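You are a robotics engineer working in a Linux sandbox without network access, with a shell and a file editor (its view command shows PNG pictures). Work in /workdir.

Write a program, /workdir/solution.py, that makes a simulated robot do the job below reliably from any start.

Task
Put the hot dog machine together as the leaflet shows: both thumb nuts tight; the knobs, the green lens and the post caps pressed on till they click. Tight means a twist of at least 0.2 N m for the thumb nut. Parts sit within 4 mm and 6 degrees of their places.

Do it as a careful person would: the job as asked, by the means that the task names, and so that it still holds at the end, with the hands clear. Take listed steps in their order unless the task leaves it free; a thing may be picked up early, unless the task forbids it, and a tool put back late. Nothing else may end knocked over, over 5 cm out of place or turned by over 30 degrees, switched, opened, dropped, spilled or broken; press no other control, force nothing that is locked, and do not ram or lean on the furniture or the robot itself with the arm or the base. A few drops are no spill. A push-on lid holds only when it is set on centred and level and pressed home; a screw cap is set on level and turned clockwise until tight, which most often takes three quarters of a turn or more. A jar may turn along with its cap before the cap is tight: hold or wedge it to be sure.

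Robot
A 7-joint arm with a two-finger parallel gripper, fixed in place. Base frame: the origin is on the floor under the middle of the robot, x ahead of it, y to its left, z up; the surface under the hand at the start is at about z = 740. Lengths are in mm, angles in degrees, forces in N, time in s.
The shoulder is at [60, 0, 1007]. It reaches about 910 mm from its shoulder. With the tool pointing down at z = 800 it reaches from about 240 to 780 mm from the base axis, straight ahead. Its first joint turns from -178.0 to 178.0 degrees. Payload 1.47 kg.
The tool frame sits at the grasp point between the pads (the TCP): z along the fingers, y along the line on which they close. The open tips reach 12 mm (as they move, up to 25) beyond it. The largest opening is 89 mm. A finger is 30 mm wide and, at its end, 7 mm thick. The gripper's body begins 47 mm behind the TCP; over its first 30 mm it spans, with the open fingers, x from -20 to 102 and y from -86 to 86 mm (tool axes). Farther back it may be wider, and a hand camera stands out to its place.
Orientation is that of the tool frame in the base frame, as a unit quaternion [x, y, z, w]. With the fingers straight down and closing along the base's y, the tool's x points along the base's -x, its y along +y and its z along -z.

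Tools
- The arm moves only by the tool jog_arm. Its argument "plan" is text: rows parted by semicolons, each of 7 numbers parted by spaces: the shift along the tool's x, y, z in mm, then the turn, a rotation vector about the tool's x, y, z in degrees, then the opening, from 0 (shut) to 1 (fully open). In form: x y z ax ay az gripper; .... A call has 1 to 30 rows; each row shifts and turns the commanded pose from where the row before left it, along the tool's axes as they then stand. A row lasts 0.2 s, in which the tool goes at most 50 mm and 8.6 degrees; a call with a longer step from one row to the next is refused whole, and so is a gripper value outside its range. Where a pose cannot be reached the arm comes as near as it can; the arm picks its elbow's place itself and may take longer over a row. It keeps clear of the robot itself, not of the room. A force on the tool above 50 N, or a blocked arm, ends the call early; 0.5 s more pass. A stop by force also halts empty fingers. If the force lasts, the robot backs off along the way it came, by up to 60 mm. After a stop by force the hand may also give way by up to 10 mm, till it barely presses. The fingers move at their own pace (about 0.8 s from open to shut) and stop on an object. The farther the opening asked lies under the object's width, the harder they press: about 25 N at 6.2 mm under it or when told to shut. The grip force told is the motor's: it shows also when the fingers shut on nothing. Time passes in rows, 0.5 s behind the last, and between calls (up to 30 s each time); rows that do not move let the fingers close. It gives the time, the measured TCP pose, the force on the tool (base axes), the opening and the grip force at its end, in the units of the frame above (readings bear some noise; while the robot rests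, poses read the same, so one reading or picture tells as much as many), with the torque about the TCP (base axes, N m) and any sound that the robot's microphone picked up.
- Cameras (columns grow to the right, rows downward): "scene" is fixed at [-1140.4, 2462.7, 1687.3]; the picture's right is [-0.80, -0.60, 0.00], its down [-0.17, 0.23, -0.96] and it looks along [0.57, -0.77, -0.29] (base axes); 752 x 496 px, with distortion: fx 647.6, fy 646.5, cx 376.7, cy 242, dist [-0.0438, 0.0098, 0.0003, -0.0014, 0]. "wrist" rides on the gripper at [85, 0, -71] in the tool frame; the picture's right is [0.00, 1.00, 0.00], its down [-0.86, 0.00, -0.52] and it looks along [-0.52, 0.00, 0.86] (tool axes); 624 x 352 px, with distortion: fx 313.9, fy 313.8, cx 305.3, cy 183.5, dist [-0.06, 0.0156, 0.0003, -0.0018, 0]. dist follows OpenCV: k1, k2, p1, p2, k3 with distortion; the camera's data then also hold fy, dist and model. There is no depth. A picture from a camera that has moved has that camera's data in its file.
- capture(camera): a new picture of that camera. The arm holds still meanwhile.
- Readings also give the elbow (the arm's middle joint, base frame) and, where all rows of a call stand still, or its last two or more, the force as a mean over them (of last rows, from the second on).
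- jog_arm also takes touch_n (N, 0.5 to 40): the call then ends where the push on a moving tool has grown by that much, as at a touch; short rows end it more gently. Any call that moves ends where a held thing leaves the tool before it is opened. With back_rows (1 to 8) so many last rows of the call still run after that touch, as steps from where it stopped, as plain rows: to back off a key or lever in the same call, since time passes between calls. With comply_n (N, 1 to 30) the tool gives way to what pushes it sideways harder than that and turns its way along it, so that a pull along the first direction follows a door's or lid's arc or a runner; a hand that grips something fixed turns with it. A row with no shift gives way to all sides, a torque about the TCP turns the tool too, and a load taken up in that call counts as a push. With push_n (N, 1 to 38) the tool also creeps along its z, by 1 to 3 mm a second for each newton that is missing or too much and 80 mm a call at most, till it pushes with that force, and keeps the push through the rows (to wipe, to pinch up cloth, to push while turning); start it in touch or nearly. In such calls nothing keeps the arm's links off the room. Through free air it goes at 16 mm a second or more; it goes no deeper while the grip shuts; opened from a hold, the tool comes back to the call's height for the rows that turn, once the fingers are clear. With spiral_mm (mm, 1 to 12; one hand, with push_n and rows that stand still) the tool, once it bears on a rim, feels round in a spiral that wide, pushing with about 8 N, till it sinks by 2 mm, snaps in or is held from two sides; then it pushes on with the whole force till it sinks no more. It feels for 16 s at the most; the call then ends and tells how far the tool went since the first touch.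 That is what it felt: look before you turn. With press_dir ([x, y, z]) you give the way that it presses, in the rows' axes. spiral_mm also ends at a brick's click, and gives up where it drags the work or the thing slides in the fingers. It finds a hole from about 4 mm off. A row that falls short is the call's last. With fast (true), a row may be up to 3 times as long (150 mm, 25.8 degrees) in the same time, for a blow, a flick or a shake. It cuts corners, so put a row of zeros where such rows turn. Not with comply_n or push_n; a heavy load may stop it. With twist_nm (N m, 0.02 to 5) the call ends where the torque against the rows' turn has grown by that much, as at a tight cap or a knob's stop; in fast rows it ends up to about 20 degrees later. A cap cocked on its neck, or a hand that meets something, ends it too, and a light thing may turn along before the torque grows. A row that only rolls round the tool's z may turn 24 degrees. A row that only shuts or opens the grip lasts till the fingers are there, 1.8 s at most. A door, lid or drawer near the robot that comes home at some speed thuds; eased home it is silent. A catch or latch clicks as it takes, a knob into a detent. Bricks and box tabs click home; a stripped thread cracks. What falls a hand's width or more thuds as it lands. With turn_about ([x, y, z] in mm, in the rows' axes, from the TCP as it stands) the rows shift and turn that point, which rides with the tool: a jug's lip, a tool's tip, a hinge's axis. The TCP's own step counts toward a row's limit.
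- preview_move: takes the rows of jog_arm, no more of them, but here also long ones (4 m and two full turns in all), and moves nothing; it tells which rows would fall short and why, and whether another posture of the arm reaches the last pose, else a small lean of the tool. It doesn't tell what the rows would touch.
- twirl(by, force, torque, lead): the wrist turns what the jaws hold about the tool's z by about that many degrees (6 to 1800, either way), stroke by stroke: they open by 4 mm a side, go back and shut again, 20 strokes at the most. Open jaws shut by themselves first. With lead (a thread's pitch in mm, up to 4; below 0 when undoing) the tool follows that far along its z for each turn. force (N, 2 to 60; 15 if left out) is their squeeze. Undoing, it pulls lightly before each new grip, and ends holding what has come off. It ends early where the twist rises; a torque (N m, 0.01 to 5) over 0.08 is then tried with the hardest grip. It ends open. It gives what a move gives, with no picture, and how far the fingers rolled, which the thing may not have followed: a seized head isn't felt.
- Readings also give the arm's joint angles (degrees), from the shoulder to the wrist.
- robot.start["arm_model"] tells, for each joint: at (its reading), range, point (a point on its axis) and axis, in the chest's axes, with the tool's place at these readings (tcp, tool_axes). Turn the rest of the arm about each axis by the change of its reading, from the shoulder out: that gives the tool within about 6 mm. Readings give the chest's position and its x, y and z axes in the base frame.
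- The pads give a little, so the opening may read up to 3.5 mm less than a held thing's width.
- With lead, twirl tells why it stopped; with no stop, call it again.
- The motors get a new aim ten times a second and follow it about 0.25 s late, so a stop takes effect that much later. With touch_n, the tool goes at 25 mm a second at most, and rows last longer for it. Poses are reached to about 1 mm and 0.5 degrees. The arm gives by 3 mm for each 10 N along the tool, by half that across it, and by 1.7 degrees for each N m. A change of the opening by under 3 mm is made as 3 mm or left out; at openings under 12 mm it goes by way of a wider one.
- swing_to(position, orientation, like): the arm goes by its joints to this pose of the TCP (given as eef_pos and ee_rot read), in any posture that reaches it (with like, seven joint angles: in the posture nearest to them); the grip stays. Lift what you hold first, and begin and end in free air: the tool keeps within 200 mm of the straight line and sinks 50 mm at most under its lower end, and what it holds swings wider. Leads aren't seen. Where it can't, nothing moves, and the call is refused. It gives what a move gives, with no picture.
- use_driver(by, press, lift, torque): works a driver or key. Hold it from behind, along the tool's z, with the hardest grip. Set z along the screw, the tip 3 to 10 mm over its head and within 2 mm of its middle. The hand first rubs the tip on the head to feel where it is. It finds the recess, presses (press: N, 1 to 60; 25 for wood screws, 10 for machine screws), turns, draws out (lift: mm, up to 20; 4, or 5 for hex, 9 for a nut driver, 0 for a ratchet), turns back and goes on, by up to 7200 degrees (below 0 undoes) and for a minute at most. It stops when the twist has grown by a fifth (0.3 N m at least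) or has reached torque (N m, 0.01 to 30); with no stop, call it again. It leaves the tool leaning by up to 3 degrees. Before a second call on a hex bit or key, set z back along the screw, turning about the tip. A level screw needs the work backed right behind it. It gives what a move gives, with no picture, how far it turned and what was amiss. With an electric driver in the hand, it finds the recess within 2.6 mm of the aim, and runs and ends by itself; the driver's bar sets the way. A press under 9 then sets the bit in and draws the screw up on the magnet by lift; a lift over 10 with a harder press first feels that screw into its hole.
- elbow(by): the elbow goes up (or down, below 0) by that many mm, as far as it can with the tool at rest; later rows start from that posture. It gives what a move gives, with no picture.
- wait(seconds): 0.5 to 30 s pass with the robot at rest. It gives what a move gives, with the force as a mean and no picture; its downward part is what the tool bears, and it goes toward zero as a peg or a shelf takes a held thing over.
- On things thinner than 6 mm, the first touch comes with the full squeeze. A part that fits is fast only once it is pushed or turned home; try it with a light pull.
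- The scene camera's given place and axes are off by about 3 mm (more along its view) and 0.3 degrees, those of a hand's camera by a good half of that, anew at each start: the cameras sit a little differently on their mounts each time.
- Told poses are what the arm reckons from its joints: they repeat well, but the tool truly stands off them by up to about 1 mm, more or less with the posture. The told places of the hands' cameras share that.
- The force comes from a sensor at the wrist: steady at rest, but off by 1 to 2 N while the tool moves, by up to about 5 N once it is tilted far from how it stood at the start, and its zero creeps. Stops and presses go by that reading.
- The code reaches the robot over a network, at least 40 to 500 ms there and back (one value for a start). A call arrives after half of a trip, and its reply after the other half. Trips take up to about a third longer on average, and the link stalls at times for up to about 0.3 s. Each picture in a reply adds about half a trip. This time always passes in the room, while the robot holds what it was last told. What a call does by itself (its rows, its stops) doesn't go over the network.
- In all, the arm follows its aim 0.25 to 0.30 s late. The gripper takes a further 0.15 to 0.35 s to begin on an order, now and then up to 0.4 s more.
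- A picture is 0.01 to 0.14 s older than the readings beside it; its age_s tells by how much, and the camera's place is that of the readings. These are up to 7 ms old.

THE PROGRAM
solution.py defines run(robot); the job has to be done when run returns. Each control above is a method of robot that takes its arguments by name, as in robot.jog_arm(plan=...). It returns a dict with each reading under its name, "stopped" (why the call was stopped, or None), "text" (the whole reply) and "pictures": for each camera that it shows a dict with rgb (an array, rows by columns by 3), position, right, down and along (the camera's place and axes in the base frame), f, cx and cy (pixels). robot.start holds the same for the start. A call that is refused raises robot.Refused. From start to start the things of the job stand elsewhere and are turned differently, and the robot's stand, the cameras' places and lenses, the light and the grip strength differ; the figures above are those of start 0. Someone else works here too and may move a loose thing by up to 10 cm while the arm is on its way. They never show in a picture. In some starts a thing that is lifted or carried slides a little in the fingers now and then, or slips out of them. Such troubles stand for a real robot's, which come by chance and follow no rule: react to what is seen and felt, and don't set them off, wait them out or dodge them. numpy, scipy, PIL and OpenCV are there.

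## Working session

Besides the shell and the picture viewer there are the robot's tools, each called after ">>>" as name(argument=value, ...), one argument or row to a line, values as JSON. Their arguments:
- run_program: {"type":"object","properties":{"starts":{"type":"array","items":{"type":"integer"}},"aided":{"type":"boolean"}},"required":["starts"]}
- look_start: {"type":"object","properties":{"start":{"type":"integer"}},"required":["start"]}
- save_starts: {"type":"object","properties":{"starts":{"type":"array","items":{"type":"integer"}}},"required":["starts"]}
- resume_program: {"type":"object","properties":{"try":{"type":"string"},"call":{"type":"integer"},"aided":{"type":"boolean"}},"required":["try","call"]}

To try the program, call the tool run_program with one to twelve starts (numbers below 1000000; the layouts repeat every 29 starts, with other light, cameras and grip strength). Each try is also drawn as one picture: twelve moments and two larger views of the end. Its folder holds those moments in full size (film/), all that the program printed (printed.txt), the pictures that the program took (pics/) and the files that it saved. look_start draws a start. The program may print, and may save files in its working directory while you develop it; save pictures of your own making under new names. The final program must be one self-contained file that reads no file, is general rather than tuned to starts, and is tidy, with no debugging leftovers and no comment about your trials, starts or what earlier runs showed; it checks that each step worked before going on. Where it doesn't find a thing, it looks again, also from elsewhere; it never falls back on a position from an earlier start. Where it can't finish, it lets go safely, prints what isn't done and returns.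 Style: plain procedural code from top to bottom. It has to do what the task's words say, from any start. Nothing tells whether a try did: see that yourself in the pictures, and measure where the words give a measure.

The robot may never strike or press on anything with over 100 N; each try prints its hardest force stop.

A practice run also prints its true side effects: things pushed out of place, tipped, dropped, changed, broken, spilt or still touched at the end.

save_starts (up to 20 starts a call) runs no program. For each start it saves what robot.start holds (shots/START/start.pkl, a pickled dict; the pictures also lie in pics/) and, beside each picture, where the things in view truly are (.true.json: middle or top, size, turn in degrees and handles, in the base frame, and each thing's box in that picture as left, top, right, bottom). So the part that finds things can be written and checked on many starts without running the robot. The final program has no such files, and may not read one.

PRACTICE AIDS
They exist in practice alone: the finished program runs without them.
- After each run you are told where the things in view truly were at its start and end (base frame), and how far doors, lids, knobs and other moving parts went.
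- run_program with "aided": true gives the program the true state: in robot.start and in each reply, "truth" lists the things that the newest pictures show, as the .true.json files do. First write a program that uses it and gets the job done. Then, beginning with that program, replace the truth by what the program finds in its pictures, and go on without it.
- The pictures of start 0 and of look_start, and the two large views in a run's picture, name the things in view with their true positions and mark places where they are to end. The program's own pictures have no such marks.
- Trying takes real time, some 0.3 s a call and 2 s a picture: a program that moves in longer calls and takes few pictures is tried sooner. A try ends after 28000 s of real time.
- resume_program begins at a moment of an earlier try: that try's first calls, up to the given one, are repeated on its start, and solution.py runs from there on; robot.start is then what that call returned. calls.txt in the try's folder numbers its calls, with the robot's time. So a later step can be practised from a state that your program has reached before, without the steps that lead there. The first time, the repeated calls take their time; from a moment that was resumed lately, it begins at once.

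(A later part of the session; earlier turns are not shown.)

```bash
cd /workdir && cat src/g_steps.py
```

```text
# ---------------------------------------------------------------- handling a part

# From how far back a long part is looked at before it is gripped.
HOVER = {'roller': 150, 'tray': 120, 'strip': 80, 'cover': 90, 'pane': 110}
# Other poses that a part could be mistaken for from afar, in its own frame.
LIKENESSES = {'cover': [shift(y=14) @ turn(z=180)], 'roller': [shift(z=12), shift(z=-12), turn(y=4), turn(y=-4)]}
CLICKING = ('lens', 'knob', 'cap')


def look_above(pose, kind):
    """A picture with the open hand drawn back from a grip pose."""
    return look_from(pose @ shift(z=-HOVER.get(kind, 60)), FULL_OPENING if kind in HOVER else 50)


def refit(view, part, start):
    """A loose part's pose by a new picture, and how well it fits there."""
    if part.kind in STANDING_SPREAD and part.square:
        return fit([view], part, STANDING_SPREAD[part.kind], start=start)
    return fit([view], part, [3, 3, 0, 0, 0, 1.5], start=start, pivot=shift(*middle_of(part.kind, start)))


def confirm(view, part, far, likenesses=()):
    """Sets a loose part's pose by a new picture; raises if it does not lie as it was thought to."""
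    pose, quality = refit(view, part, part.pose)
    if quality < 0.3 or apart(pose, part.pose) > far or any(refit(view, part, pose @ other)[1] > quality + 0.08 for other in likenesses):
        raise Mishap('the %s is not where it was' % part.kind)
    part.pose = pose


def pick_up(plan):
    part = now.target = plan.part
    confirm(look_above(part.pose @ plan.pick, part.kind), part, 12, [] if part.examined else LIKENESSES.get(part.kind, []))
    goal = part.pose @ plan.pick
    if part.kind in STANDING_SPREAD and part.square:
        tip, upright = shift(z=tip_depth(plan.width)), frame(yaw=yaw_of(part.pose)) @ plan.pick
        goal = shift(*(goal @ tip)[:3, 3] - (upright @ tip)[:3, 3]) @ upright
    set_grip(plan.opening)
    travel(shift(z=34) @ goal)
    if feel_down(34, 6, 5):
        if tool_pose()[2, 3] > goal[2, 3] + 2.5:
            raise Mishap('the fingers met something beside the %s' % part.kind)
        move([shift(z=1) @ now.aim])
    confirm(take_view(), part, 5)
    set_grip(0)
    if abs(now.reply['opening'] - plan.width) > 3.6:
        set_grip(plan.opening)
        raise Mishap('the fingers missed the %s' % part.kind)
    offset = step_between(tool_pose(), part.pose @ plan.pick) * [1, 0, 1, 0, 1, 0]
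    now.held, now.width, now.grasp = part, plan.width, step_pose(offset) @ np.linalg.inv(plan.hand)
    now.origin = part.pose @ plan.pick @ np.linalg.inv(plan.hand)
    move([shift(z=16) @ now.aim], 8)


def holding(pose):
    """The tool's pose that puts the held part at a pose."""
    return pose @ np.linalg.inv(now.grasp)


def height_above(place):
    return (tool_pose() @ now.grasp)[2, 3] - place[2, 3]


def still_held():
    return abs(now.reply['opening'] - now.width) < 3.6


def check_hold():
    if not still_held():
        raise Mishap('the %s slipped out of the fingers' % now.held.kind)


def follow_slide():
    """Sees whether the held part has slid in the fingers, and allows for that; the widest parts are left to touch."""
    check_hold()
    if now.held.kind in ('tray', 'roller', 'pane'):
        return
    view, options = take_view(), []
    pads = view.tool @ shift(z=tip_depth(now.width) - 8)
    for drop in (0, 4, 8):
        pose, quality = fit([view], now.held, [2, 0, 2, 0, 3, 0], (5, 3, 2, 1.5), start=shift(z=-drop) @ view.tool @ now.grasp, pivot=pads)
        options.append((quality - 0.1 * (drop > 0), np.linalg.inv(view.tool) @ pose))
    quality, grasp = max(options, key=lambda option: option[0])
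    if quality < 0.3:
        raise Mishap('the %s has turned in the fingers' % now.held.kind)
    if now.held.kind == 'post' or np.abs(step_between(now.grasp, grasp)).max() > 1.5:
        now.grasp = grasp


def let_go(pose):
    """Opens the fingers as far as there is room, leaving the part at a pose, and draws them off."""
    part = now.held
    part.pose, now.held = pose, None
    gaps = [gap for gap in (4, 3) if clearance(now.aim, hand_points(now.width + 2 * gap), [part]) > 1
            and distance_to(SHAPES[part.kind], moved(np.linalg.inv(now.grasp), hand_points(now.width + 2 * gap))).min() > 2]
    set_grip(now.width + 2 * max(gaps, default=2))
    top = moved(pose, skin_of(part.kind))[:, 2].max()
    move([shift(z=max(top + 20 - TABLE - over_table(now.aim, now.width), 10)) @ now.aim], 12)


def set_down(pose):
    travel(holding(shift(z=22) @ pose))
    check_hold()
    feel_down(30, 3, 3)
    let_go(pose)


def lower_into(place, kind):
    """Lowers the held part by touch, and feels round for the way in if it stops short."""
    entered = ENTERED.get(kind, 0)
    for spiral in (3, 4, 6):
        follow_slide()
        move([holding(shift(z=ENTRY[kind] + 5) @ place)], 15)
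        feel_down(ENTRY[kind] + 11, 5, 2)
        check_hold()
        if height_above(place) > entered + 2.5:
            push_down(10, spiral_mm=spiral)
            check_hold()
            follow_slide()
        if height_above(place) < (ENTRY[kind] + entered) / 2:
            return
        move([shift(z=12) @ now.aim, holding(shift(z=ENTRY[kind] + 14) @ place)], 8)
    raise Mishap('the %s did not go in' % kind)


def press_on(part):
    """Feels with the shut fingers whether the part sits as deep as it should, and presses it if it has to click or stands high."""
    x = moved(np.linalg.inv(part.pose), now.aim[:3, 3] + tip_depth(0) * now.aim[:3, 2])[0]
    spot = {'cover': (45, 0, 23), 'strip': (24 * np.sign(x), 0, 28), 'lens': (0, 0, 14.3)}.get(part.kind, (0, 0, bounds(part.kind)[1][2]))
    axes = shift(*-now.aim[:3, 3]) @ now.aim
    press = shift(*moved(part.pose, np.array(spot))) @ axes @ shift(np.clip(200 * axes[2, 0], -13, 13), 0, -tip_depth(0))
    set_grip(0)
    for force in (30, 38) if part.kind in CLICKING else (None, 12):
        move([shift(z=ENTERED.get(part.kind, 0) + 9) @ press], 15)
        touched = feel_down(ENTERED.get(part.kind, 0) + 14, 4, 2)
        if touched and force:
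            push_down(force)
        excess = tool_pose()[2, 3] - press[2, 3]
        move([shift(z=20) @ press], 15)
        if touched and abs(excess) < 2.6 and (now.clicked or part.kind not in CLICKING):
            return
    raise Mishap('the %s does not sit right' % part.kind)


def holds_twist():
    """Turns the nut on with the hardest grip, a little at a time; tells whether it takes the twist that is asked."""
    at_rest = now.reply['moment'][2]
    set_grip(0)
    for _ in range(10):
        jog([np.array([0, 0, 0, 0, 0, 1.5])])
        if now.reply['moment'][2] - at_rest > 0.225:
            return True
    return False


def screw_tight(nut):
    """Spins the nut down its stud till it resists, and on till it is tight."""
    side, turned = bearing(nut.pose[:3, 3]), 0

    def reach_round():
        set_grip(35)
        height = 3 + max(ENTERED['nut'] - turned / 360, 0)
        move([shift(*nut.pose[:3, 3] + [0, 0, height]) @ downward(side) @ shift(z=-tip_depth(26))], 10)

    travel(shift(*nut.pose[:3, 3] + [0, 0, 55]) @ downward(side))
    for _ in range(9):
        reach_round()
        now.reply = now.robot.twirl(by=720 if turned < 2000 else 240, force=20, torque=0.3, lead=1.0)
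        now.aim, now.grip = tool_pose(), now.reply['opening']
        turned += float(str(now.reply['fingers rolled']).split()[0])
        if now.reply['stopped'] or turned > 2300:
            reach_round()
            if holds_twist():
                set_grip(35)
                move([shift(z=24) @ now.aim], 12)
                return
    set_grip(35)
    raise Mishap('the nut did not get tight')


def post_top(post, tool):
    """Where the top of a post in the machine is, as seen with the hand turned like the tool pose."""
    top = moved(post.pose, np.array([0, 0, 150]))
    view = look_above(shift(*top - tool[:3, 3]) @ tool, 'post')
    post.pose, _ = fit([view], post, [0.3, 0.3, 0, 2, 2, 0], near=top)
    return moved(post.pose, np.array([0, 0, 150]))


def guard_posts():
    return [thing for thing in now.things if thing.kind == 'post' and thing.done]


def lower_pane(place, tops):
    """Lets the pane into the posts' grooves, one corner after the other, each found by short trials."""
    tops = sorted(tops, key=lambda top: -top @ place[:3, 0])
    middle = frame(*np.mean(tops, 0), np.degrees(np.arctan2(*(tops[0] - tops[1])[1::-1])))

    def pane_at(x, sideways, heights):
        slopes = np.degrees([heights[1] - heights[0], sideways[0] - sideways[1]]) / 296
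        return holding(middle @ shift(x, np.mean(sideways), np.mean(heights)) @ turn(0, *slopes))

    move([pane_at(0, (4.5, 4.5), (14, 14))])
    if not feel_down(24, 6, 2):
        raise Mishap('the pane did not meet the posts')
    now.grasp = now.grasp @ step_pose(step_between(tool_pose() @ now.grasp, middle) * [0, 0, 1, 0, 1, 0])
    sideways, heights = [0, 0], [4, 9]
    move([pane_at(0, (4.5, 4.5), heights)])
    for end, x in ((0, -3), (1, 3)):
        heights[end] = 3
        for sideways[end] in (0, 0.8, -0.8, 1.6, -1.6, 2.4, -2.4, 0.4, -0.4, 1.2, -1.2, 3.2, -3.2):
            move([pane_at(x, sideways, heights)], 5)
            at_rest = np.array(now.reply['moment'])
            for heights[end] in (0, -1.5, -3, -4.5, -6):
                move([pane_at(x, sideways, heights)])
                if abs((now.reply['moment'] - at_rest) @ middle[:3, 1]) > 0.08:
                    heights[end] = 3
                    move([pane_at(x, sideways, heights)])
                    break
            else:
                break
        else:
            raise Mishap('the pane did not find the groove')
    move([pane_at(0, sideways, heights)], 3)
    feel_down(ENTRY['pane'], 6, 4)
    check_hold()
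    if height_above(place) > 3:
        raise Mishap('the pane stuck in the grooves')


def fit_part(plan):
    part, place = plan.part, plan.place
    if part.kind == 'pane':
        tops = [post_top(post, place @ plan.hand) for post in guard_posts()]
    if part.kind == 'cap':
        post = min(guard_posts(), key=lambda post: apart(post.pose, place))
        place = shift(*(post_top(post, place @ plan.hand) - place[:3, 3]) * [1, 1, 0]) @ place
    pick_up(plan)
    travel(holding(shift(z=ENTRY[part.kind] + 16) @ place))
    now.clicked = False
    if part.kind == 'pane':
        lower_pane(place, tops)
    else:
        lower_into(place, part.kind)
    let_go(place)
    if part.kind == 'nut':
        screw_tight(part)
    press_on(part)
    part.done, now.target = True, None


# ---------------------------------------------------------------- the job

def back_off():
    """After a mishap: finds out whether the part is still held, and draws the hand up."""
    if now.held:
        set_grip(0)
        now.held.pose = tool_pose() @ now.grasp
        now.held = now.held if still_held() else None
    follow([drawn_in(shift(z=25) @ now.aim)], 10)


def put_back():
    """Sets the held part down where it came from, or on the free patch if that was no good place."""
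    part = now.held
    put = None if part.square else best_put(part, np.linalg.inv(now.grasp), now.width, table_spots(part.kind), True)
    set_down(put[1] if put else now.origin)


def find_again():
    """Empties the hand and sees where the part that was being handled lies now."""
    part = now.target
    if now.held:
        put_back()
    now.things = [thing for thing in now.things if thing is not part]
    look_for(part.kind, middle_of(part.kind, part.pose))
    now.target = None


def cheapest(plans):
    return min(filter(None, plans), key=lambda plan: plan.cost, default=None)


def do_step(kind, place):
    """Puts one part of the kind in its place, trying again and in other ways after mishaps; tells whether that worked."""
    for attempt in range(12):
        now.daring = min(attempt, 5)
        try:
            if now.target:
                find_again()
            if not loose(kind):
                look_for(kind, None)
            parts = [part for part in loose(kind) if not part.square] or loose(kind)
            if parts and now.free_patch is None:
                now.free_patch = frame(*parts[0].pose[:2, 3], TABLE, yaw_of(parts[0].pose))
            plan = cheapest(plan_fitting(part, now.machine.pose @ place) for part in parts if part.square or kind in ('tray', 'roller'))
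            if plan:
                fit_part(plan)
                return True
            plan = cheapest(map(plan_setting_down, parts))
            if not plan:
                return False
            pick_up(plan)
            set_down(plan.place)
        except Mishap as mishap:
            print('Trying again:', mishap)
            back_off()
    return False


def run(robot):
    now.robot, now.reply, now.grip, now.clicked, now.chance = robot, robot.start, FULL_OPENING, False, np.random.default_rng(0)
    now.aim, now.mount, now.held, now.target, now.free_patch = tool_pose(), np.eye(4), None, None, None
    now.things = [new_thing('stand', frame(*SHOULDER[:2], TABLE))]
    survey()
    for kind, place in places():
        if not do_step(kind, place):
            print('Not done:', kind)
            break
    travel(drawn_in(shift(z=1100 - now.aim[2, 3]) @ now.aim))
```

```bash
cd /workdir && cat src/c_fit.py src/d_find.py
```

```text
# ---------------------------------------------------------------- pictures

# The tray's inner edges are black on black.
VISIBLE_EDGES = {'tray': 0.65}


def take_view():
    return make_view(now.robot.capture(camera='wrist')['pictures']['wrist'], now.reply['eef_pos'], now.reply['opening'])


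def make_view(picture, position, opening):
    """The camera's axes are told more finely than the tool's, but its place is better reckoned from the tool's."""
    tool = shift(*position)
    tool[:3, :3] = Rotation.from_matrix(np.array([picture['right'], picture['down'], picture['along']]).T @ CAMERA[:3, :3].T).as_matrix()
    image = cv2.GaussianBlur(np.asarray(picture['rgb'], np.float32), (0, 0), 0.6)
    return SimpleNamespace(image=image, camera=tool @ CAMERA, tool=tool, opening=opening, focal=np.array([picture['f'], picture['fy']]),
                           centre=np.array([picture['cx'], picture['cy']]), bend=picture['dist'])


def eye_of(view):
    return (view.camera @ now.mount)[:3, 3]


def project(view, points, mount=None):
    """Where points show in the picture; those behind the camera or far aside land outside it."""
    local = moved(np.linalg.inv(view.camera @ (now.mount if mount is None else mount)), points)
    depth = np.maximum(local[..., 2], 1e-3)
    x, y = np.clip(local[..., 0] / depth, -1.6, 1.6), np.clip(local[..., 1] / depth, -1.2, 1.2)
    k1, k2, p1, p2 = view.bend[:4]
    r2 = x * x + y * y
    scale = 1 + k1 * r2 + k2 * r2 * r2
    bent = np.stack([x * scale + 2 * p1 * x * y + p2 * (r2 + 2 * x * x), y * scale + 2 * p2 * x * y + p1 * (r2 + 2 * y * y)], -1)
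    return bent * view.focal + view.centre


def sample(image, pixels, smooth=cv2.INTER_LINEAR):
    return cv2.remap(image, pixels.astype(np.float32), None, smooth, borderMode=cv2.BORDER_REPLICATE)


def in_sight(view, points, thing=None):
    """Which points are in the picture and hidden neither by the fingers nor by another thing."""
    pixels, eye = project(view, points), eye_of(view)
    seen = (pixels > 3).all(1) & (pixels < np.array(view.image.shape[1::-1]) - 4).all(1)
    screens = [(hand_shape(view.opening)[4:], view.tool, 0.0 if thing is now.held and thing else 1.5)]
    screens += [(SHAPES[other.kind], view.tool @ now.grasp if other is now.held else other.pose, -0.15)
                for other in now.things if other is not thing and other.kind not in ('stand', 'pane', 'rack')]
    for shape, pose, swell in screens:
        back = np.linalg.inv(pose)
        seen[seen] = ~hidden(shape, moved(back, points[seen]), moved(back, eye), swell)
    return seen


def match_edges(view, points, along, window):
    """The nearest clear edge in the picture across each point: its pixel, its normal and how clear it is."""
    pixels = project(view, points)
    tangent = project(view, points + 0.5 * along) - pixels
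    normal = tangent[:, ::-1] * [-1, 1] / (np.linalg.norm(tangent, axis=1, keepdims=True) + 1e-9)
    offsets = np.arange(-window - 1, window + 1.01, 0.25)
    profile = sample(view.image, pixels[:, None] + offsets[:, None] * normal[:, None], cv2.INTER_CUBIC)
    slope, offsets = profile[:, 4:] - profile[:, :-4], offsets[2:-2]
    total, count = slope.copy(), np.ones(len(points))
    for k in (-2, -1, 1, 2):
        same = (np.linalg.norm(np.roll(points, k, 0) - points, axis=1) < 3.3 * abs(k)) & ((np.roll(along, k, 0) * along).sum(1) > 0.8)
        total += np.roll(slope, k, 0) * same[:, None, None]
        count += same
    strength = np.linalg.norm(total, axis=2) / count[:, None]
    left, middle, right = strength[:, :-2], strength[:, 1:-1], strength[:, 2:]
    peaks = np.where((middle >= left) & (middle > right), middle, 0)
    best = np.arange(len(points)), (np.sqrt(peaks) * np.exp(-(offsets[1:-1] / window) ** 2)).argmax(1)
    fine = np.clip(0.5 * (left - right)[best] / ((left - 2 * middle + right)[best] - 1e-9), -0.5, 0.5)
    return pixels + normal * (offsets[1:-1][best[1]] + 0.25 * fine)[:, None], normal, np.clip(peaks[best] / 20, 0, 1)


def fit(views, thing, spread, windows=(7, 5, 3, 2, 1.5), start=None, pivot=None, near=None, mount_spread=np.zeros(6)):
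    """The pose at which the thing's edges lie on those in the pictures, and the share of them that do.

    spread tells how far it may be shifted and turned in its own axes or those of the pivot, and mount_spread
    the same for the camera on its mount. With near, only the edges round that point count.
    """
    start = thing.pose if start is None else start
    pivot = start if pivot is None else pivot
    spread, riding = np.r_[spread, mount_spread], np.linalg.inv(pivot) @ start
    free, change, mount = np.flatnonzero(spread), np.zeros(12), now.mount
    for window in windows:
        pose, pairs = pivot @ step_pose(change[:6]) @ riding, []
        for view in views:
            points, along = edge_points(SHAPES[thing.kind], moved(np.linalg.inv(pose), eye_of(view)))
            seen = in_sight(view, moved(pose, points), thing)
            if seen.sum() > 5:
                pixels, normal, weight = match_edges(view, moved(pose, points[seen]), along[seen] @ pose[:3, :3].T, window)
                focus = np.ones(seen.sum()) if near is None else np.exp(-(np.linalg.norm(moved(pose, points[seen]) - near, axis=1) / 130) ** 2)
                pairs.append((view, points[seen], pixels, normal, weight, focus))
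        if not pairs:
            return start, 0.0

        def misses(values):
            tried, tried_mount = pivot @ step_pose(values[:6]) @ riding, mount @ step_pose(values[6:])
            return np.concatenate([((project(view, moved(tried, points), tried_mount) - pixels) * normal).sum(1)
                                   for view, points, pixels, normal, _, _ in pairs])

        weight, focus = (np.concatenate([pair[i] for pair in pairs]) for i in (4, 5))
        for _ in range(3):
            miss = misses(change)
            slopes = np.array([(misses(change + 1e-3 * np.eye(12)[i]) - miss) / 1e-3 for i in free])
            trust = weight * focus / (1 + (4 * miss / window) ** 2)
            change[free] -= np.linalg.solve(slopes * trust @ slopes.T + np.diag(spread[free] ** -2.0),
                                            slopes @ (trust * miss) + change[free] / spread[free] ** 2)
        now.mount = mount @ step_pose(change[6:])
    on_edge = (np.abs(misses(change)) < 0.8) & (weight > 0.25)
    return pivot @ step_pose(change[:6]) @ riding, (on_edge * focus).sum() / max(focus.sum(), 15) / VISIBLE_EDGES.get(thing.kind, 1)


# ---------------------------------------------------------------- finding things

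def patch(x0, x1, y0, y1):
    return np.stack(np.meshgrid(np.arange(x0, x1 + 0.1, 2), np.arange(y0, y1 + 0.1, 2)), -1).reshape(-1, 2)


def fourfold(points):
    return np.vstack([points * signs for signs in product((-1, 1), repeat=2)])


def ring(inner, outer):
    points = patch(-outer, outer, -outer, outer)
    return points[np.abs(np.hypot(*points.T) - (inner + outer) / 2) <= (outer - inner) / 2]


def bar(colour, height, length, width):
    """The look of a long thing: its colour on it, also at its ends, and not beside it on either side."""
    x, y = length / 2, width / 2
    return [(colour, height, fourfold(patch(0, x - 3, 0, y - 3))), (colour, height, fourfold(patch(x - 40, x - 3, 0, y - 3))),
            ('not ' + colour, height, patch(-x, x, y + 6, y + 10)), ('not ' + colour, height, patch(-x, x, -y - 10, -y - 6))]


# How each kind looks from above: the turns to try, and colours that are there (or not) at a height and at points of it.
LOOKS = {
    'machine': (360, [('red', 85, fourfold(patch(146, 162, 0, 86))), ('red', 54, patch(-120, 120, -154, -110)),
                      ('not red', 54, fourfold(patch(0, 90, 0, 50))), ('not red', 54, patch(-160, 160, -190, -176))]),
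    'leaflet': (360, [('steel', 8, patch(-200, 200, 6, 14)), ('table', 0, patch(-200, 200, -20, -8)),
                      ('red', 24, patch(120, 190, 8, 14)), ('table', 0, patch(222, 236, 0, 30))]),
    'holder': (180, bar('wood', 8, 410, 36) + [('not wood', 8, fourfold(patch(212, 240, 0, 14)))]),
    'rack': (180, [('wood', 16, patch(-76, -68, -118, 118)), ('wood', 16, patch(68, 76, -118, 118)),
                   ('not wood', 16, fourfold(patch(88, 100, 0, 118)))]),
    'tray': (180, bar('dark', 12, 242, 162) + [('steel', 26, patch(-30, 30, -2, 2))]),
    'cover': (180, bar('dark', 20, 190, 42)[:2] + [('not dark', 20, fourfold(patch(0, 94, 26, 30))), ('not dark', 20, fourfold(patch(102, 108, 0, 14)))]),
    'roller': (180, bar('steel', 12, 215, 24) + [('not steel', 12, fourfold(patch(114, 140, 10, 14)))]),
    'strip': (180, bar('white', 28, 176, 12) + [('not white', 28, fourfold(patch(96, 116, 0, 4)))]),
    'knob': (1, [('dark', 16, ring(12, 16)), ('steel', 20, ring(0, 6)), ('not dark', 8, ring(26, 30))]),
    'nut': (1, [('brass', 12, ring(6, 10)), ('not brass', 8, ring(20, 24))]),
    'cap': (1, [('red', 12, ring(0, 10)), ('not red', 8, ring(20, 24)), ('not red', 8, ring(26, 40))]),
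    'lens': (1, [('green', 12, ring(0, 6)), ('not green', 8, ring(16, 20))]),
}
# How a part may rest in the outline that was found for it.
RESTS = {'cover': [shift(y=-7), turn(z=180) @ shift(y=-7)], 'roller': [shift(x, 0, 12) for x in (0, -7, 7)]}
STANDING_SPREAD = {'post': [3, 3, 0, 1, 1, 0], 'pane': [3, 3, 0, 3, 0, 1]}
MOUNT_SPREAD = [2, 2, 3, 0.2, 0.2, 0.2]


def colours_of(view):
    """For each colour, how much each pixel has it, judged against the table's own colour."""
    red, green, blue = np.log((view.image + 4) / (now.table_colour + 4)).transpose(2, 0, 1).astype(np.float32)
    light, warm, cool = (red + green + blue) / 3, red - green, blue - green

    def ramp(values, none, full):
        return np.clip((values - none) / (full - none), 0, 1)

    grey = ramp(cool, 0.04, 0.1) * ramp(warm, 0.2, 0.1)
    return {'red': ramp(warm, 0.2, 0.4) * ramp(cool, -0.3, -0.15), 'green': ramp(warm, -0.2, -0.4), 'brass': ramp(cool, -0.4, -0.6) * ramp(warm, 0.5, 0.35),
            'wood': ramp(warm, 0.07, 0.14) * ramp(warm, 0.45, 0.3) * ramp(cool, -0.04, -0.12),
            'dark': ramp(light + 0.3 * (1 - grey), -0.15, -0.45) * ramp(warm, 0.3, 0.15),
            'steel': grey * ramp(light, -0.75, -0.45), 'white': grey * ramp(light, 0.2, 0.45),
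            'table': ramp(np.hypot(warm, cool), 0.13, 0.08)}


def free_of_fingers(view):
    mask = np.ones(view.image.shape[:2], np.float32)
    for solid in hand_shape(view.opening)[4:]:
        pixels = project(view, moved(view.tool, skin_points([solid], 10)))
        cv2.fillConvexPoly(mask, cv2.convexHull(pixels.astype(np.int32)), 0)
    return cv2.erode(mask, np.ones((7, 7)))


def chart(views, middle, half, cell):
    """A square of the table round the middle, on which the pictures' colours are laid out at any height."""
    steps = np.arange(-half, half + 1, cell)
    grid = np.stack(np.meshgrid(middle[0] + steps, middle[1] + steps, [TABLE]), -1)[:, :, 0]
    return SimpleNamespace(views=views, grid=grid, cell=cell, pixels={}, layers={},
                           colours=[colours_of(view) for view in views], masks=[free_of_fingers(view) for view in views])


def layer(area, colour, height):
    """How much each cell has a colour in the mean of the pictures; for its lack, one picture is proof enough."""
    if height not in area.pixels:
        area.pixels[height] = [project(view, area.grid + [0, 0, height]).astype(np.float32) for view in area.views]
    if (colour, height) not in area.layers:
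        shown = [colours[colour] if colour in colours else 1 - colours[colour[4:]] for colours in area.colours]
        values, seen = (np.array([cv2.remap(image, pixels, None, cv2.INTER_LINEAR) for image, pixels in zip(images, area.pixels[height])])
                        for images in (np.multiply(shown, area.masks), area.masks))
        area.layers[colour, height] = (np.maximum(values.max(0), 0.7 - seen.max(0)) if colour.startswith('not ')
                                       else values.sum(0) / np.maximum(seen.sum(0), 0.5))
    return area.layers[colour, height]


def candidates(area, look, heights=(0,), possible=1.0):
    """The poses at which the colours match a look, each with its score, from the best one down."""
    turns, terms = look
    reach = max(np.abs(points).max() for _, _, points in terms)
    best, best_yaw, best_height = np.zeros((3,) + area.grid.shape[:2])
    possible = possible * (np.abs(np.linalg.norm(area.grid[..., :2] - SHOULDER[:2], axis=2) - 560) < 400)
    for yaw in np.arange(0, turns, np.degrees(1.5 * area.cell / reach)):
        scores = [possible] * len(heights)
        for colour, height, points in terms:
            cells = np.round(points @ turn(z=yaw)[:2, :2].T / area.cell).astype(int)
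            low = np.minimum(cells.min(0), 0)
            kernel = np.zeros(np.maximum(cells.max(0), 0)[::-1] - low[::-1] + 1, np.float32)
            np.add.at(kernel, tuple((cells - low).T[::-1]), 1 / len(cells))
            scores = [score * cv2.filter2D(layer(area, colour, height + raised), -1, kernel, anchor=(-low).tolist(), borderType=cv2.BORDER_CONSTANT)
                      for score, raised in zip(scores, heights)]
        for score, raised in zip(scores, heights):
            best_yaw[score > best], best_height[score > best] = yaw, raised
            best = np.maximum(best, score)
    while best.max() > 0.03:
        at = np.unravel_index(best.argmax(), best.shape)
        pose = frame(*area.grid[at] + [0, 0, best_height[at]], best_yaw[at])
        yield best[at], pose
        best[(np.abs(moved(np.linalg.inv(pose), area.grid)[..., :2]) < np.abs(terms[0][2]).max(0) + [14, 7]).all(2)] = 0


def new_thing(kind, pose, square=True):
    """A thing is square when it rests upright and level on the table or in its holder."""
    return SimpleNamespace(kind=kind, pose=pose, square=square, examined=False, done=False)


def flat_spread(kind, far=4.0):
    """How far a thing that rests on something level may be off."""
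    return [far, far, 0, 0, 0, 0 if kind in ROUND else far / 2]


def overlaps(thing, depth=0.0):
    core = [(axis, np.minimum(low + 5, (low + high) / 2), np.maximum(high - 5, (low + high) / 2)) for axis, low, high in SHAPES[thing.kind]]
    return clearance(thing.pose, skin_points(core, 8), ('rack', 'holder')) < -depth


def find(area, kind, wanted, heights=(0,)):
    """Adds up to so many new upright things of the kind to the known ones, by their colours and then by their edges."""
    options, found, rests = [], [], RESTS.get(kind, [np.eye(4)])
    on_table = cv2.blur(layer(area, 'table', 0), (200 // area.cell,) * 2) > 0.08
    for height in heights:
        free = (pose for pose in candidates(area, LOOKS[kind], [height], on_table) if not overlaps(new_thing(kind, pose[1] @ rests[0])))
        for (score, pose), rest in product(islice(free, wanted + 4), rests):
            thing = new_thing(kind, pose @ rest)
            if score > 0.06:
                thing.pose, quality = fit(area.views, thing, flat_spread(kind))
                options.append((score * quality ** 3, quality, thing))
    for merit, quality, thing in sorted(options, key=lambda option: -option[0]):
        if len(found) < wanted and quality > 0.3 and merit > 0.015 and not overlaps(thing):
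            found.append(thing)
            now.things.append(thing)
    return found


# ---------------------------------------------------------------- parts that may lie in any way

def blob(colour, radius):
    return 1, [(colour, 0, ring(0, radius - 4)), ('not ' + colour, 0, ring(radius + 6, radius + 10))]


def streak(colour, length, width):
    return 180, bar(colour, 0, length, width) + [('not ' + colour, 0, fourfold(patch(length / 2 + 8, length / 2 + 14, 0, width / 2)))]


# How each kind looks round its middle, however it lies.
ROUGH_LOOKS = {
    'tray': (180, [('dark', 0, fourfold(patch(0, 118, 10, 78))), ('steel', 13, patch(-34, 34, -2, 2)), ('not steel', 13, fourfold(patch(0, 60, 14, 30)))]),
    'strip': streak('white', 176, 16),
    'roller': (180, [('steel', 0, fourfold(patch(0, 104, 0, 8)))] + [('brass', 0, patch(x - 3, x + 3, -5, 5)) for x in (-126.5, 126.5)]),
    'cover': streak('dark', 190, 38),
    'nut': blob('brass', 12),
    'lens': blob('green', 8),
    'knob': blob('dark', 17),
    'post': streak('steel', 150, 18),
    'cap': blob('red', 12),
}
# The turns about its middle that take an upright part to the ways in which it can lie.
ON_SIDE = [turn(z=yaw) @ turn(y=90) for yaw in range(0, 360, 45)]
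LIES = {kind: [turn(), turn(x=180)] + ON_SIDE for kind in ROUND} | {
    'tray': [turn()],
    'strip': [turn(x=roll) for roll in (0, 90, -90)],
    'roller': [shift(x) for x in (0, -6, 6)],
    'cover': [turn(), turn(z=180)],
    'post': [side @ turn(z=spin) for side in ON_SIDE[::4] for spin in (0, 90, 180, 270)],
}


def coloured(views, part):
    """How much of what the pictures would show of the part has its colour."""
    shares = []
    for view in views:
        points = skin_of(part.kind)
        points = moved(part.pose, points[~hidden(SHAPES[part.kind], points, moved(np.linalg.inv(part.pose), eye_of(view)))])
        pixels = project(view, points + 0.15 * (middle_of(part.kind, part.pose) - points) * (part.kind in ROUND))[in_sight(view, points, part)]
        shares += list(sample(colours_of(view)[ROUGH_LOOKS[part.kind][1][0][0]], pixels[None])[0]) if len(pixels) else []
    return np.mean(shares) if shares else 0.0


def settle(views, kind, middle, windows=(9, 6, 4, 3, 2, 1.5)):
    """The way of lying round a middle that best fits the pictures: how well it does, and the part."""
    options, centre = [], shift(*-np.mean(bounds(kind), 0))
    yaw, slope = (15, 15) if kind in ROUND else (3, 5)
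    for lie in LIES[kind]:
        pose = middle @ lie @ centre
        levels = [resting(kind, pose, height) for height in (TABLE, TABLE + 12)[:1 + (kind == 'roller')]]
        for level in levels:
            if abs(level[2, 3] - pose[2, 3]) < 25:
                part = new_thing(kind, level, square=tilt_of(level) < 1)
                part.pose, quality = fit(views, part, [5, 5, 0, 0, 0, yaw], windows, pivot=shift(*middle_of(kind, level)))
                options.append((quality + 0.05, part))
        for tip in (0,) if middle[2, 3] < TABLE + 25 else (0, -2 * slope, 2 * slope):
            part = new_thing(kind, middle @ turn(y=tip) @ lie @ centre, square=False)
            part.pose, quality = fit(views, part, [5, 5, 6, 15 * (kind != 'roller'), slope, yaw], windows, pivot=middle)
            if all(np.abs(moved(part.pose - level, skin_of(kind))[:, 2]).max() > 4.5 for level in levels):
                options.append((quality, part))
    for quality, part in sorted(options, key=lambda option: -option[0]):
        if not overlaps(part, 4) and moved(part.pose, skin_of(kind))[:, 2].min() > TABLE - 4:
            return quality * min(coloured(views, part) / 0.3, 1), part
    return 0.0, None


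def sift(area, kind, spot):
    """Yields the likeliest places of a part that is not among the known ones; the nearer the spot, the likelier."""
    forward, doubtful = turn(z=now.ahead)[:2, 0], []
    likely = area.grid[..., :2] @ forward > (now.outline @ forward).min() - 25
    if spot is not None:
        likely = likely / (1 + ((area.grid[..., :2] - spot[:2]) ** 2).sum(2) / 350 ** 2)
    for heights in ([12], range(20, 150, 10)):
        found = candidates(area, ROUGH_LOOKS[kind], heights, likely)
        for score, middle in islice((option for option in found if clearance(option[1], np.eye(3)[[2]] * 3, ('rack', 'holder')) > -4.5), 4):
            quality, part = settle(area.views, kind, middle, (7, 4, 2.5, 1.5))
            if quality > 0.65:
                yield frame(*middle_of(kind, part.pose), yaw_of(middle))
            elif quality > 0.3:
                doubtful.append((score ** 0.5 * quality ** 2, frame(*middle_of(kind, part.pose), yaw_of(middle))))
    yield from (middle for _, middle in sorted(doubtful, key=lambda option: -option[0]))
```

```bash
cd /workdir && cat src/e_plan.py src/f_survey.py zlog.py
```

```text
# ---------------------------------------------------------------- grips

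# Where a part is gripped: its width there, the middle of the grip in the part's frame, and the camera's side.
SITES = {
    'tray': [(12, (0, 0, 16), 0)],
    'strip': [(12, (x, 0, 21), 0) for x in (24, -24)],
    'roller': [(24, (x, 0, 0), 0) for x in (0, 25, -25)],
    'cover': [(42, (0, 7, 21), side) for side in (0, 180)],
    'nut': [(25.4, (0, 0, 7.2), 0)],
    'lens': [(16, (0, 0, 5.4), 0)],
    'knob': [(33.6, (0, 0, 7.2), 0)],
    'post': [(18, (0, 0, 130), side) for side in (0, 180)],
    'pane': [(4, (0, 0, 92), 0)],
    'cap': [(25, (0, 0, 7.2), 0)],
}
# More sites, which only serve to bring a part nearer or to set it upright.
SPARE_SITES = {
    'strip': [(12, (x, 0, 19), 0) for x in (56, -56)] + [(24.4, (x, 0, 22), 90) for x in (18, -18, 54, -54)],
    'roller': [(24, (x, 0, 0), 0) for x in (50, -50)],
    'cover': [(42, (x, 7, 21), side) for x in (55, -55) for side in (0, 180)],
    'post': [(18, (0, 0, z), side) for z in (100, 130) for side in (0, 90, 180, 270)],
}
# How high above its seat a part first meets the machine, and how high it stands once it has found its way in.
ENTRY = {'tray': 26, 'strip': 10, 'roller': 12, 'cover': 36, 'nut': 13, 'lens': 9, 'knob': 12, 'post': 22, 'pane': 124, 'cap': 11}
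ENTERED = {'nut': 6, 'knob': 4, 'lens': 4, 'cap': 2.5}
PAD = np.stack(np.meshgrid(np.arange(-12.5, 13), [1], np.arange(-30, -2)), -1).reshape(-1, 3)


def same_turns(kind):
    """The turns that leave a part as it was."""
    angles = range(0, 360, 15) if kind in ROUND else (0,) if kind in ('cover', 'post') else (0, 180)
    return [turn(z=angle) @ turn(x=roll) for angle in angles for roll in ((0, -10, 10, -20, 20) if kind == 'roller' else (0,))]


@lru_cache(None)
def grips_at(kind, site, pitch):
    """The grips on a site at one pitch: their cost, the tool's pose in the part's frame, and the gaps that leave the part free."""
    (width, spot, side), grips = site, []
    pads = [PAD * [1, s * (width / 2 - 0.35), 1] + [0, 0, tip_depth(width)] for s in (-1, 1)]
    for bite, aside in product((8, 6.7, 5.4, 3.6, 2, 0.5), (0, 9, -9)):
        hand = shift(*spot) @ downward(side, pitch) @ shift(aside, 0, bite - tip_depth(width))
        area = min((distance_to(SHAPES[kind], moved(hand, pad)) < 0).sum() for pad in pads)
        gaps = [gap for gap in (8, 5, 3.5, 2.2) if area > 9 and distance_to(SHAPES[kind], moved(hand, hand_points(width + 2 * gap))).min() > 0.5]
        if gaps:
            grips.append((70 / area ** 0.5 + 0.7 * (8 - bite) + abs(aside) / 4 + abs(spot[0]) / 5, hand, gaps))
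    return grips


def best_pose(poses, part, width, gaps, floor, load=np.zeros((0, 3))):
    """Of the poses, the handiest for the hand opened round the part: its cost, the pose and the opening."""
    ranked = [((wrist_roll(pose) / 130) ** 2 + lean_of(pose) / 4 + now.chance.uniform(0, now.daring), pose)
              for pose in poses if lean_of(pose) < 62 and in_reach(pose, 4) and over_table(pose, width) > floor]
    best = None
    for (cost, pose), gap in product(sorted(ranked, key=lambda option: option[0]), gaps):
        cost += 10 / (gap + 0.5) - 10 / (max(gaps) + 0.5)
        if not best or cost + 1 < best[0]:
            room = clearance(pose, np.vstack([hand_points(width + 2 * gap), load]), [part])
            if room > 0.3 and (not best or cost + 9 / (1 + room) < best[0]):
                best = cost + 9 / (1 + room), pose, width + 2 * gap
    return best


def best_put(part, hand, width, targets, on_table):
    """The handiest of the targets for a part in this grip: its cost and the part's pose."""
    rise = shift(z=ENTERED.get(part.kind, 0) + 1.5)
    load = moved(np.linalg.inv(hand), skin_of(part.kind) if on_table else np.zeros((0, 3)))
    put = best_pose([rise @ target @ hand for target in targets], part, width, (1.5,), -3, load)
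    return put and (put[0], np.linalg.inv(rise) @ put[1] @ np.linalg.inv(hand))


def plan_grip(part, targets, on_table):
    """The handiest grip that suits both the part where it lies and one of the targets."""
    picks, options, best = [part.pose @ same for same in same_turns(part.kind)], [], None
    for site, pitch in product(SITES[part.kind] + SPARE_SITES.get(part.kind, []) * on_table, np.arange(-180, 180, 7.5)):
        leans = [min(lean_of(pose @ downward(site[2], pitch)) for pose in poses) for poses in (picks, targets)]
        if leans[0] < 54 and leans[1] < (61 if on_table else 31):
            options += [(cost + sum(leans) / 4, cost, site[0], hand, gaps) for cost, hand, gaps in grips_at(part.kind, site, pitch)]
    for least, cost, width, hand, gaps in sorted(options, key=lambda option: option[0]):
        if best and least + 5 > best.cost:
            break
        pick = best_pose([pose @ hand for pose in picks], part, width, gaps, 1.2)
        put = pick and best_put(part, hand, width, targets, on_table)
        if put and (not best or cost + pick[0] + put[0] < best.cost):
            best = SimpleNamespace(cost=cost + pick[0] + put[0], part=part, width=width, opening=pick[2], hand=hand,
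                                   pick=np.linalg.inv(part.pose) @ pick[1], place=put[1])
    return best


def plan_fitting(part, place):
    return plan_grip(part, [place @ same for same in same_turns(part.kind)], False)


def table_spots(kind, tilts=(0,)):
    """Poses for a part on the patch of table that the tray has left free."""
    return [resting(kind, now.free_patch @ frame(x, 0, 0, angle) @ (turn(x=tilt) if kind == 'strip' else turn(y=tilt)))
            for x, angle, tilt in product((0, -50, 50), range(0, 360, 30), tilts)]


def plan_setting_down(part):
    """A plan that brings the part nearer and upright, or so near upright that it falls so; one on its head goes on its side first."""
    choices = [(0,)] + [(12, -12)] * (part.kind == 'strip') + [(12, -12), (24, -24)] * (part.kind in ROUND)
    if part.kind in ROUND and tilt_of(part.pose) > 115:
        choices = [(90, -90), (100, -100)]
    return next(filter(None, (plan_grip(part, table_spots(part.kind, tilts), True) for tilts in choices)), None)


def places():
    """Where the parts belong in the machine's frame, in the order of the leaflet."""
    return ([('tray', frame(z=50))]
            + [('strip', frame(s * 135.3, 0, 75, 90)) for s in (-1, 1)]
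            + [('roller', frame(0, y, 95)) for y in range(-72, 73, 36)]
            + [('cover', frame(s * 150.6, 0, 85, s * 90)) for s in (-1, 1)]
            + [('nut', frame(s * 150.6, 0, 108)) for s in (-1, 1)]
            + [('lens', frame(0, -138, 54))]
            + [('knob', frame(s * 60, -138, 57)) for s in (-1, 1)]
            + [('post', frame(s * 148, -113, 55, 90 + s * 90)) for s in (-1, 1)]
            + [('pane', frame(0, -113, 81))]
            + [('cap', frame(s * 148, -113, 196.4)) for s in (-1, 1)])


# ---------------------------------------------------------------- looking round

def camera_pose(spot, side, pitch):
    return shift(*spot) @ downward(side, pitch) @ shift(*-CAMERA[:3, 3])


def look_from(pose, opening=FULL_OPENING):
    """A picture from the pose, or from as much higher as leaves the hand room."""
    while clearance(drawn_in(pose), hand_points(opening)) < 10:
        pose = shift(z=10) @ pose
    go_to(drawn_in(pose))
    if now.grip != opening:
        set_grip(opening)
    return take_view()


def look_at(spot, distance):
    """Pictures of a spot from above and from two sides."""
    views = []
    for side, pitch in ((100, 0), (0, 22), (-100, 0)):
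        axes = downward(bearing(spot) + side, pitch)
        views.append(look_from(camera_pose(spot - distance * (axes @ turn(y=-22))[:3, 2], bearing(spot) + side, pitch)))
    return views


def look_round(angles, radius, pitch):
    """Pictures from high above, on an arc round the shoulder."""
    travel(drawn_in(shift(z=max(1130 - now.aim[2, 3], 0)) @ now.aim))
    set_grip(FULL_OPENING)
    views = []
    for angle in angles:
        pose = camera_pose(moved(frame(*SHOULDER[:2], 1230, angle), np.array([radius, 0, 0])), angle, pitch)
        if not swing(pose):
            travel(pose)
        views.append(take_view())
    return views


def look_over_table():
    return look_round(now.ahead + np.array([42, 0, -42]), 470, 16) + look_round(now.ahead + np.arange(-65, 66, 26), 620, 28)


def table_chart(views):
    return chart(views, moved(frame(*SHOULDER, now.ahead), np.array([400, 0, 0])), 900, 4)


def look_over_machine():
    """Pictures of the machine from several sides and heights."""
    machine, views = now.machine.pose, []
    for side, pitch, out in ((90, 14, 50), (0, 8, 100), (-90, 14, 50)):
        spot = moved(frame(*machine[:2, 3], 1100, now.ahead + side), np.array([out, 0, 0]))
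        views.append(look_from(camera_pose(spot, now.ahead + side, pitch)))
    along = yaw_of(machine)
    for x, y, side, pitch in ((-150, -60, along + 180, 0), (-150, -20, now.ahead, 14), (150, -20, now.ahead, 14), (190, -60, along, 14)):
        pose = camera_pose(moved(machine, np.array([x, y, 250.0])), side, pitch)
        if in_reach(pose, 4) and clearance(pose, hand_points(FULL_OPENING)) > 10:
            views.append(look_from(pose))
    return views


def find_machine():
    views = []
    for angles in ((-30, 30), (75, -75), (-120, 120)):
        views += look_round(angles, 450, 16)
        now.table_colour = np.median([view.image[:100] for view in views], (0, 1, 2))
        for score, pose in islice(candidates(chart(views, SHOULDER, 750, 6), LOOKS['machine']), 1):
            if score > 0.2:
                now.machine = new_thing('machine', pose)
                now.things.append(now.machine)
                now.machine.pose, _ = fit(views, now.machine, flat_spread('machine', 8), (9, 7, 5, 3, 2))
                now.ahead = bearing(pose[:3, 3]) + (yaw_of(now.machine.pose) - bearing(pose[:3, 3])) % 180 - 90
                return
    raise Mishap('the machine was not found')


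def find_guard(area):
    """The posts and the pane stand in their holder."""
    for holder in find(area, 'holder', 1):
        for kind, pose in (('post', frame(-187, 0, 8)), ('post', frame(187, 0, 8, 180)), ('pane', frame(z=8))):
            thing = new_thing(kind, holder.pose @ pose)
            thing.pose, quality = fit(area.views, thing, STANDING_SPREAD[kind])
            if quality > 0.15:
                now.things.append(thing)


def missing(kind):
    return sum(other == kind for other, _ in places()) - sum(thing.kind == kind for thing in now.things)


def find_parts(area, kind):
    if missing(kind) and kind in LOOKS:
        find(area, kind, missing(kind), (0, 12) if kind == 'roller' else (0,))


def survey():
    """Finds the machine, the camera's true place on its mount, and all that stands on the table."""
    find_machine()
    views = look_over_table()
    now.machine.pose, _ = fit(views, now.machine, flat_spread('machine'), mount_spread=MOUNT_SPREAD)
    spots = moved(frame(*now.machine.pose[:3, 3], now.ahead), np.array(list(product(range(-60, 380, 20), range(-500, 500, 20), [0]))))
    shown = [(view, spots[in_sight(view, spots)]) for view in views]
    now.table_colour = np.median(np.vstack([sample(view.image, project(view, seen)[None])[0] for view, seen in shown if len(seen)]), 0)
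    area = table_chart(views)
    for kind, least in (('leaflet', 0.25), ('rack', 0.03)):
        free = (new_thing(kind, pose) for score, pose in candidates(area, LOOKS[kind]) if score > least)
        now.things += islice((thing for thing in free if not overlaps(thing)), 1)
    find_guard(area)
    for kind in SITES:
        find_parts(area, kind)
    now.outline = cv2.convexHull(np.vstack([moved(thing.pose, skin_of(thing.kind))[:, :2] for thing in now.things[1:]]).astype(np.float32))
    now.machine.pose, quality = fit(views + look_over_machine(), now.machine, flat_spread('machine'), (5, 4, 3, 2, 1.5, 1.5),
                                    mount_spread=MOUNT_SPREAD)
    if quality < 0.5:
        raise Mishap('the machine was not seen clearly')


def examine(kind, middle):
    """Sees from near by how a part lies round a middle, and adds it to the known ones if it is there."""
    size = np.linalg.norm(np.subtract(*bounds(kind)))
    quality, part = settle(look_at(middle[:3, 3], 160 + size / 2), kind, middle)
    if quality > 0.45:
        part.examined = True
        now.things.append(part)
    return quality > 0.45


def look_for(kind, spot):
    """Looks for a missing part round the spot where it was last known, or else all over the table."""
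    area = table_chart(look_over_table()) if spot is None else chart(look_at(np.r_[spot[:2], TABLE + 30], 380), spot, 300, 3)
    for middle in islice(sift(area, kind, spot), 4):
        if examine(kind, middle):
            break


def loose(kind):
    return [thing for thing in now.things if thing.kind == kind and not thing.done]




# ===== dev instrumentation =====
import pickle,sys,time,traceback
np.set_printoptions(precision=1,suppress=True,linewidth=220)
LOG=[];LINES=[];NCALL=[0]
def note(*a): LINES.append('%3d %4.0f '%(NCALL[0],now.reply['time_s'])+' '.join(str(x) for x in a))
def _who(n=2): return sys._getframe(n).f_code.co_name
class _Rob:
    def __init__(s,r): s.r=r;s.start=r.start;s.Refused=r.Refused
    def __getattr__(s,k):
        f=getattr(s.r,k)
        def g(**kw):
            try: r=f(**kw)
            except s.Refused as e:
                note('   REFUSED',k,str(e)[:80],np.array(now.reply['joint angles']),now.aim[:3,3].round());raise
            NCALL[0]+=1
            if k!='capture':
                ex={a:b for a,b in r.items() if a in('heard','fingers rolled','strokes','the tool went since the first touch')}
                if r['stopped'] and not('touch_n' in kw and 'force on the tool changed' in r['stopped']) or ex or 'out of reach' in r['text'] or 'push_n' in kw: note('   .',k,{a:b for a,b in kw.items() if a in('touch_n','push_n','spiral_mm','by')},(r['stopped'] or '')[:90],'REACH' if 'out of reach' in r['text'] else '',ex,'F',r['contact_force'],'M',r['moment'],'open',r['opening'])
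            return r
        return g
def take_view():
    r=now.robot.capture(camera='wrist');v=make_view(r['pictures']['wrist'],now.reply['eef_pos'],now.reply['opening'])
    tag='%s/%s %s'%(_who(),_who(3),now.target.kind if now.target else '')
    pic=dict(r['pictures']['wrist']);pic['rgb']=cv2.imencode('.jpg',np.asarray(pic['rgb'])[...,::-1],[1,97,cv2.IMWRITE_JPEG_SAMPLING_FACTOR,cv2.IMWRITE_JPEG_SAMPLING_FACTOR_444])[1]
    LOG.append(dict(tag=tag,call=NCALL[0],pic=pic,tool=v.tool,opening=v.opening,mount=now.mount,truth=r.get('truth'),colour=getattr(now,'table_colour',None),patch=now.free_patch,grip=now.grip,aim=now.aim,joints=now.reply['joint angles'],
        things=[(t.kind,v.tool@now.grasp if t is now.held else t.pose,t is now.held,t.done) for t in now.things],square=[t.square for t in now.things]));v.n=len(LOG)-1
    return v
_fit=fit
def fit(views,thing,spread,*a,**k):
    p0=k.get('start',thing.pose);p,q=_fit(views,thing,spread,*a,**k)
    if _who() not in('find','settle','sift') and not(_who()=='follow_slide' and sys._getframe(1).f_locals['drop']) and _who(3)!='<genexpr>': note('  fit',_who(),thing.kind,'v%d'%views[-1].n,step_between(p0,p),'q%.2f'%q)
    return p,q
_find=find
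def find(area,kind,wanted,*a,**k):
    F=_find(area,kind,wanted,*a,**k);note(' find',kind,'%d/%d'%(len(F),wanted),[(t.pose[:3,3].round().astype(int).tolist(),round(yaw_of(t.pose))) for t in F])
    if len(F)<wanted: print('find',kind,len(F),'of',wanted)
    return F
_exa=examine
def examine(kind,middle):
    r=_exa(kind,middle);p=now.things[-1];note(' examine',kind,middle[:3,3].round(),'v%d'%(len(LOG)-3),r,*((middle_of(kind,p.pose).round(),'yaw %.0f tilt %.0f'%(yaw_of(p.pose),tilt_of(p.pose)),p.square,'q%.2f'%LASTQ[0]) if r else ('q%.2f'%LASTQ[0],)))
    T=[t for t in LOG[-2]['truth'] or [] if t['name'].endswith(kind) and np.linalg.norm(t['centre']-middle[:3,3])<60]
    if T: note('     truth',[(t['centre'],t['yaw'],t['tilt']) for t in T])
    return r
LASTQ=[0];_set=settle
def settle(*a,**k):
    r=_set(*a,**k);LASTQ[0]=r[0];return r
_fs=follow_slide
def follow_slide():
    g=now.grasp;_fs()
    if now.grasp is not g: note('   slide',step_between(g,now.grasp))
_pick=pick_up
def pick_up(plan):
    note('==',plan.part.kind,'at',plan.part.pose[:3,3].round(),'cost %.1f open %.0f'%(plan.cost,plan.opening),'roll %.0f %.0f'%(wrist_roll(plan.part.pose@plan.pick),wrist_roll(plan.place@plan.hand)),'lean %.0f %.0f'%(lean_of(plan.part.pose@plan.pick),lean_of(plan.place@plan.hand)),_who());now.dev_place=plan.place
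    _pick(plan);note('  held',now.reply['opening'])
def _after(name):
    f=globals()[name]
    def g(*a,**k):
        r=f(*a,**k)
        if _who()=='press_on': note('  ',name,r,'excess %.1f'%(tool_pose()[2,3]-sys._getframe(1).f_locals['press'][2,3]))
        if now.held and _who()!='pick_up': note('  ',name,r,step_between(now.dev_place,tool_pose()@now.grasp))
        if name=='holds_twist': note('  twist',r,now.reply['moment'],'z %.1f'%(tool_pose()[2,3]-25-now.dev_place[2,3]))
        return r
    globals()[name]=g
for _n in('feel_down','push_down','holds_twist'): _after(_n)
_Mis=Mishap.__init__
def _mi(s,*a): _Mis(s,*a);note('!! MISHAP',*a,'tool',tool_pose()[:3,3].round(),'open',now.reply['opening'])
Mishap.__init__=_mi
_run=run
def run(robot):
    now.reply=robot.start;t0=time.process_time()
    try: _run(_Rob(robot))
    except Exception: print(traceback.format_exc()[-900:])
    finally:
        print('done',sum(t.done for t in now.things),'calls',NCALL[0],'pics',len(LOG),'cpu %.0f'%(time.process_time()-t0))
        pickle.dump(LOG,open('log.pkl','wb'));open('notes.txt','w').write('\n'.join(LINES)+'\n')
```

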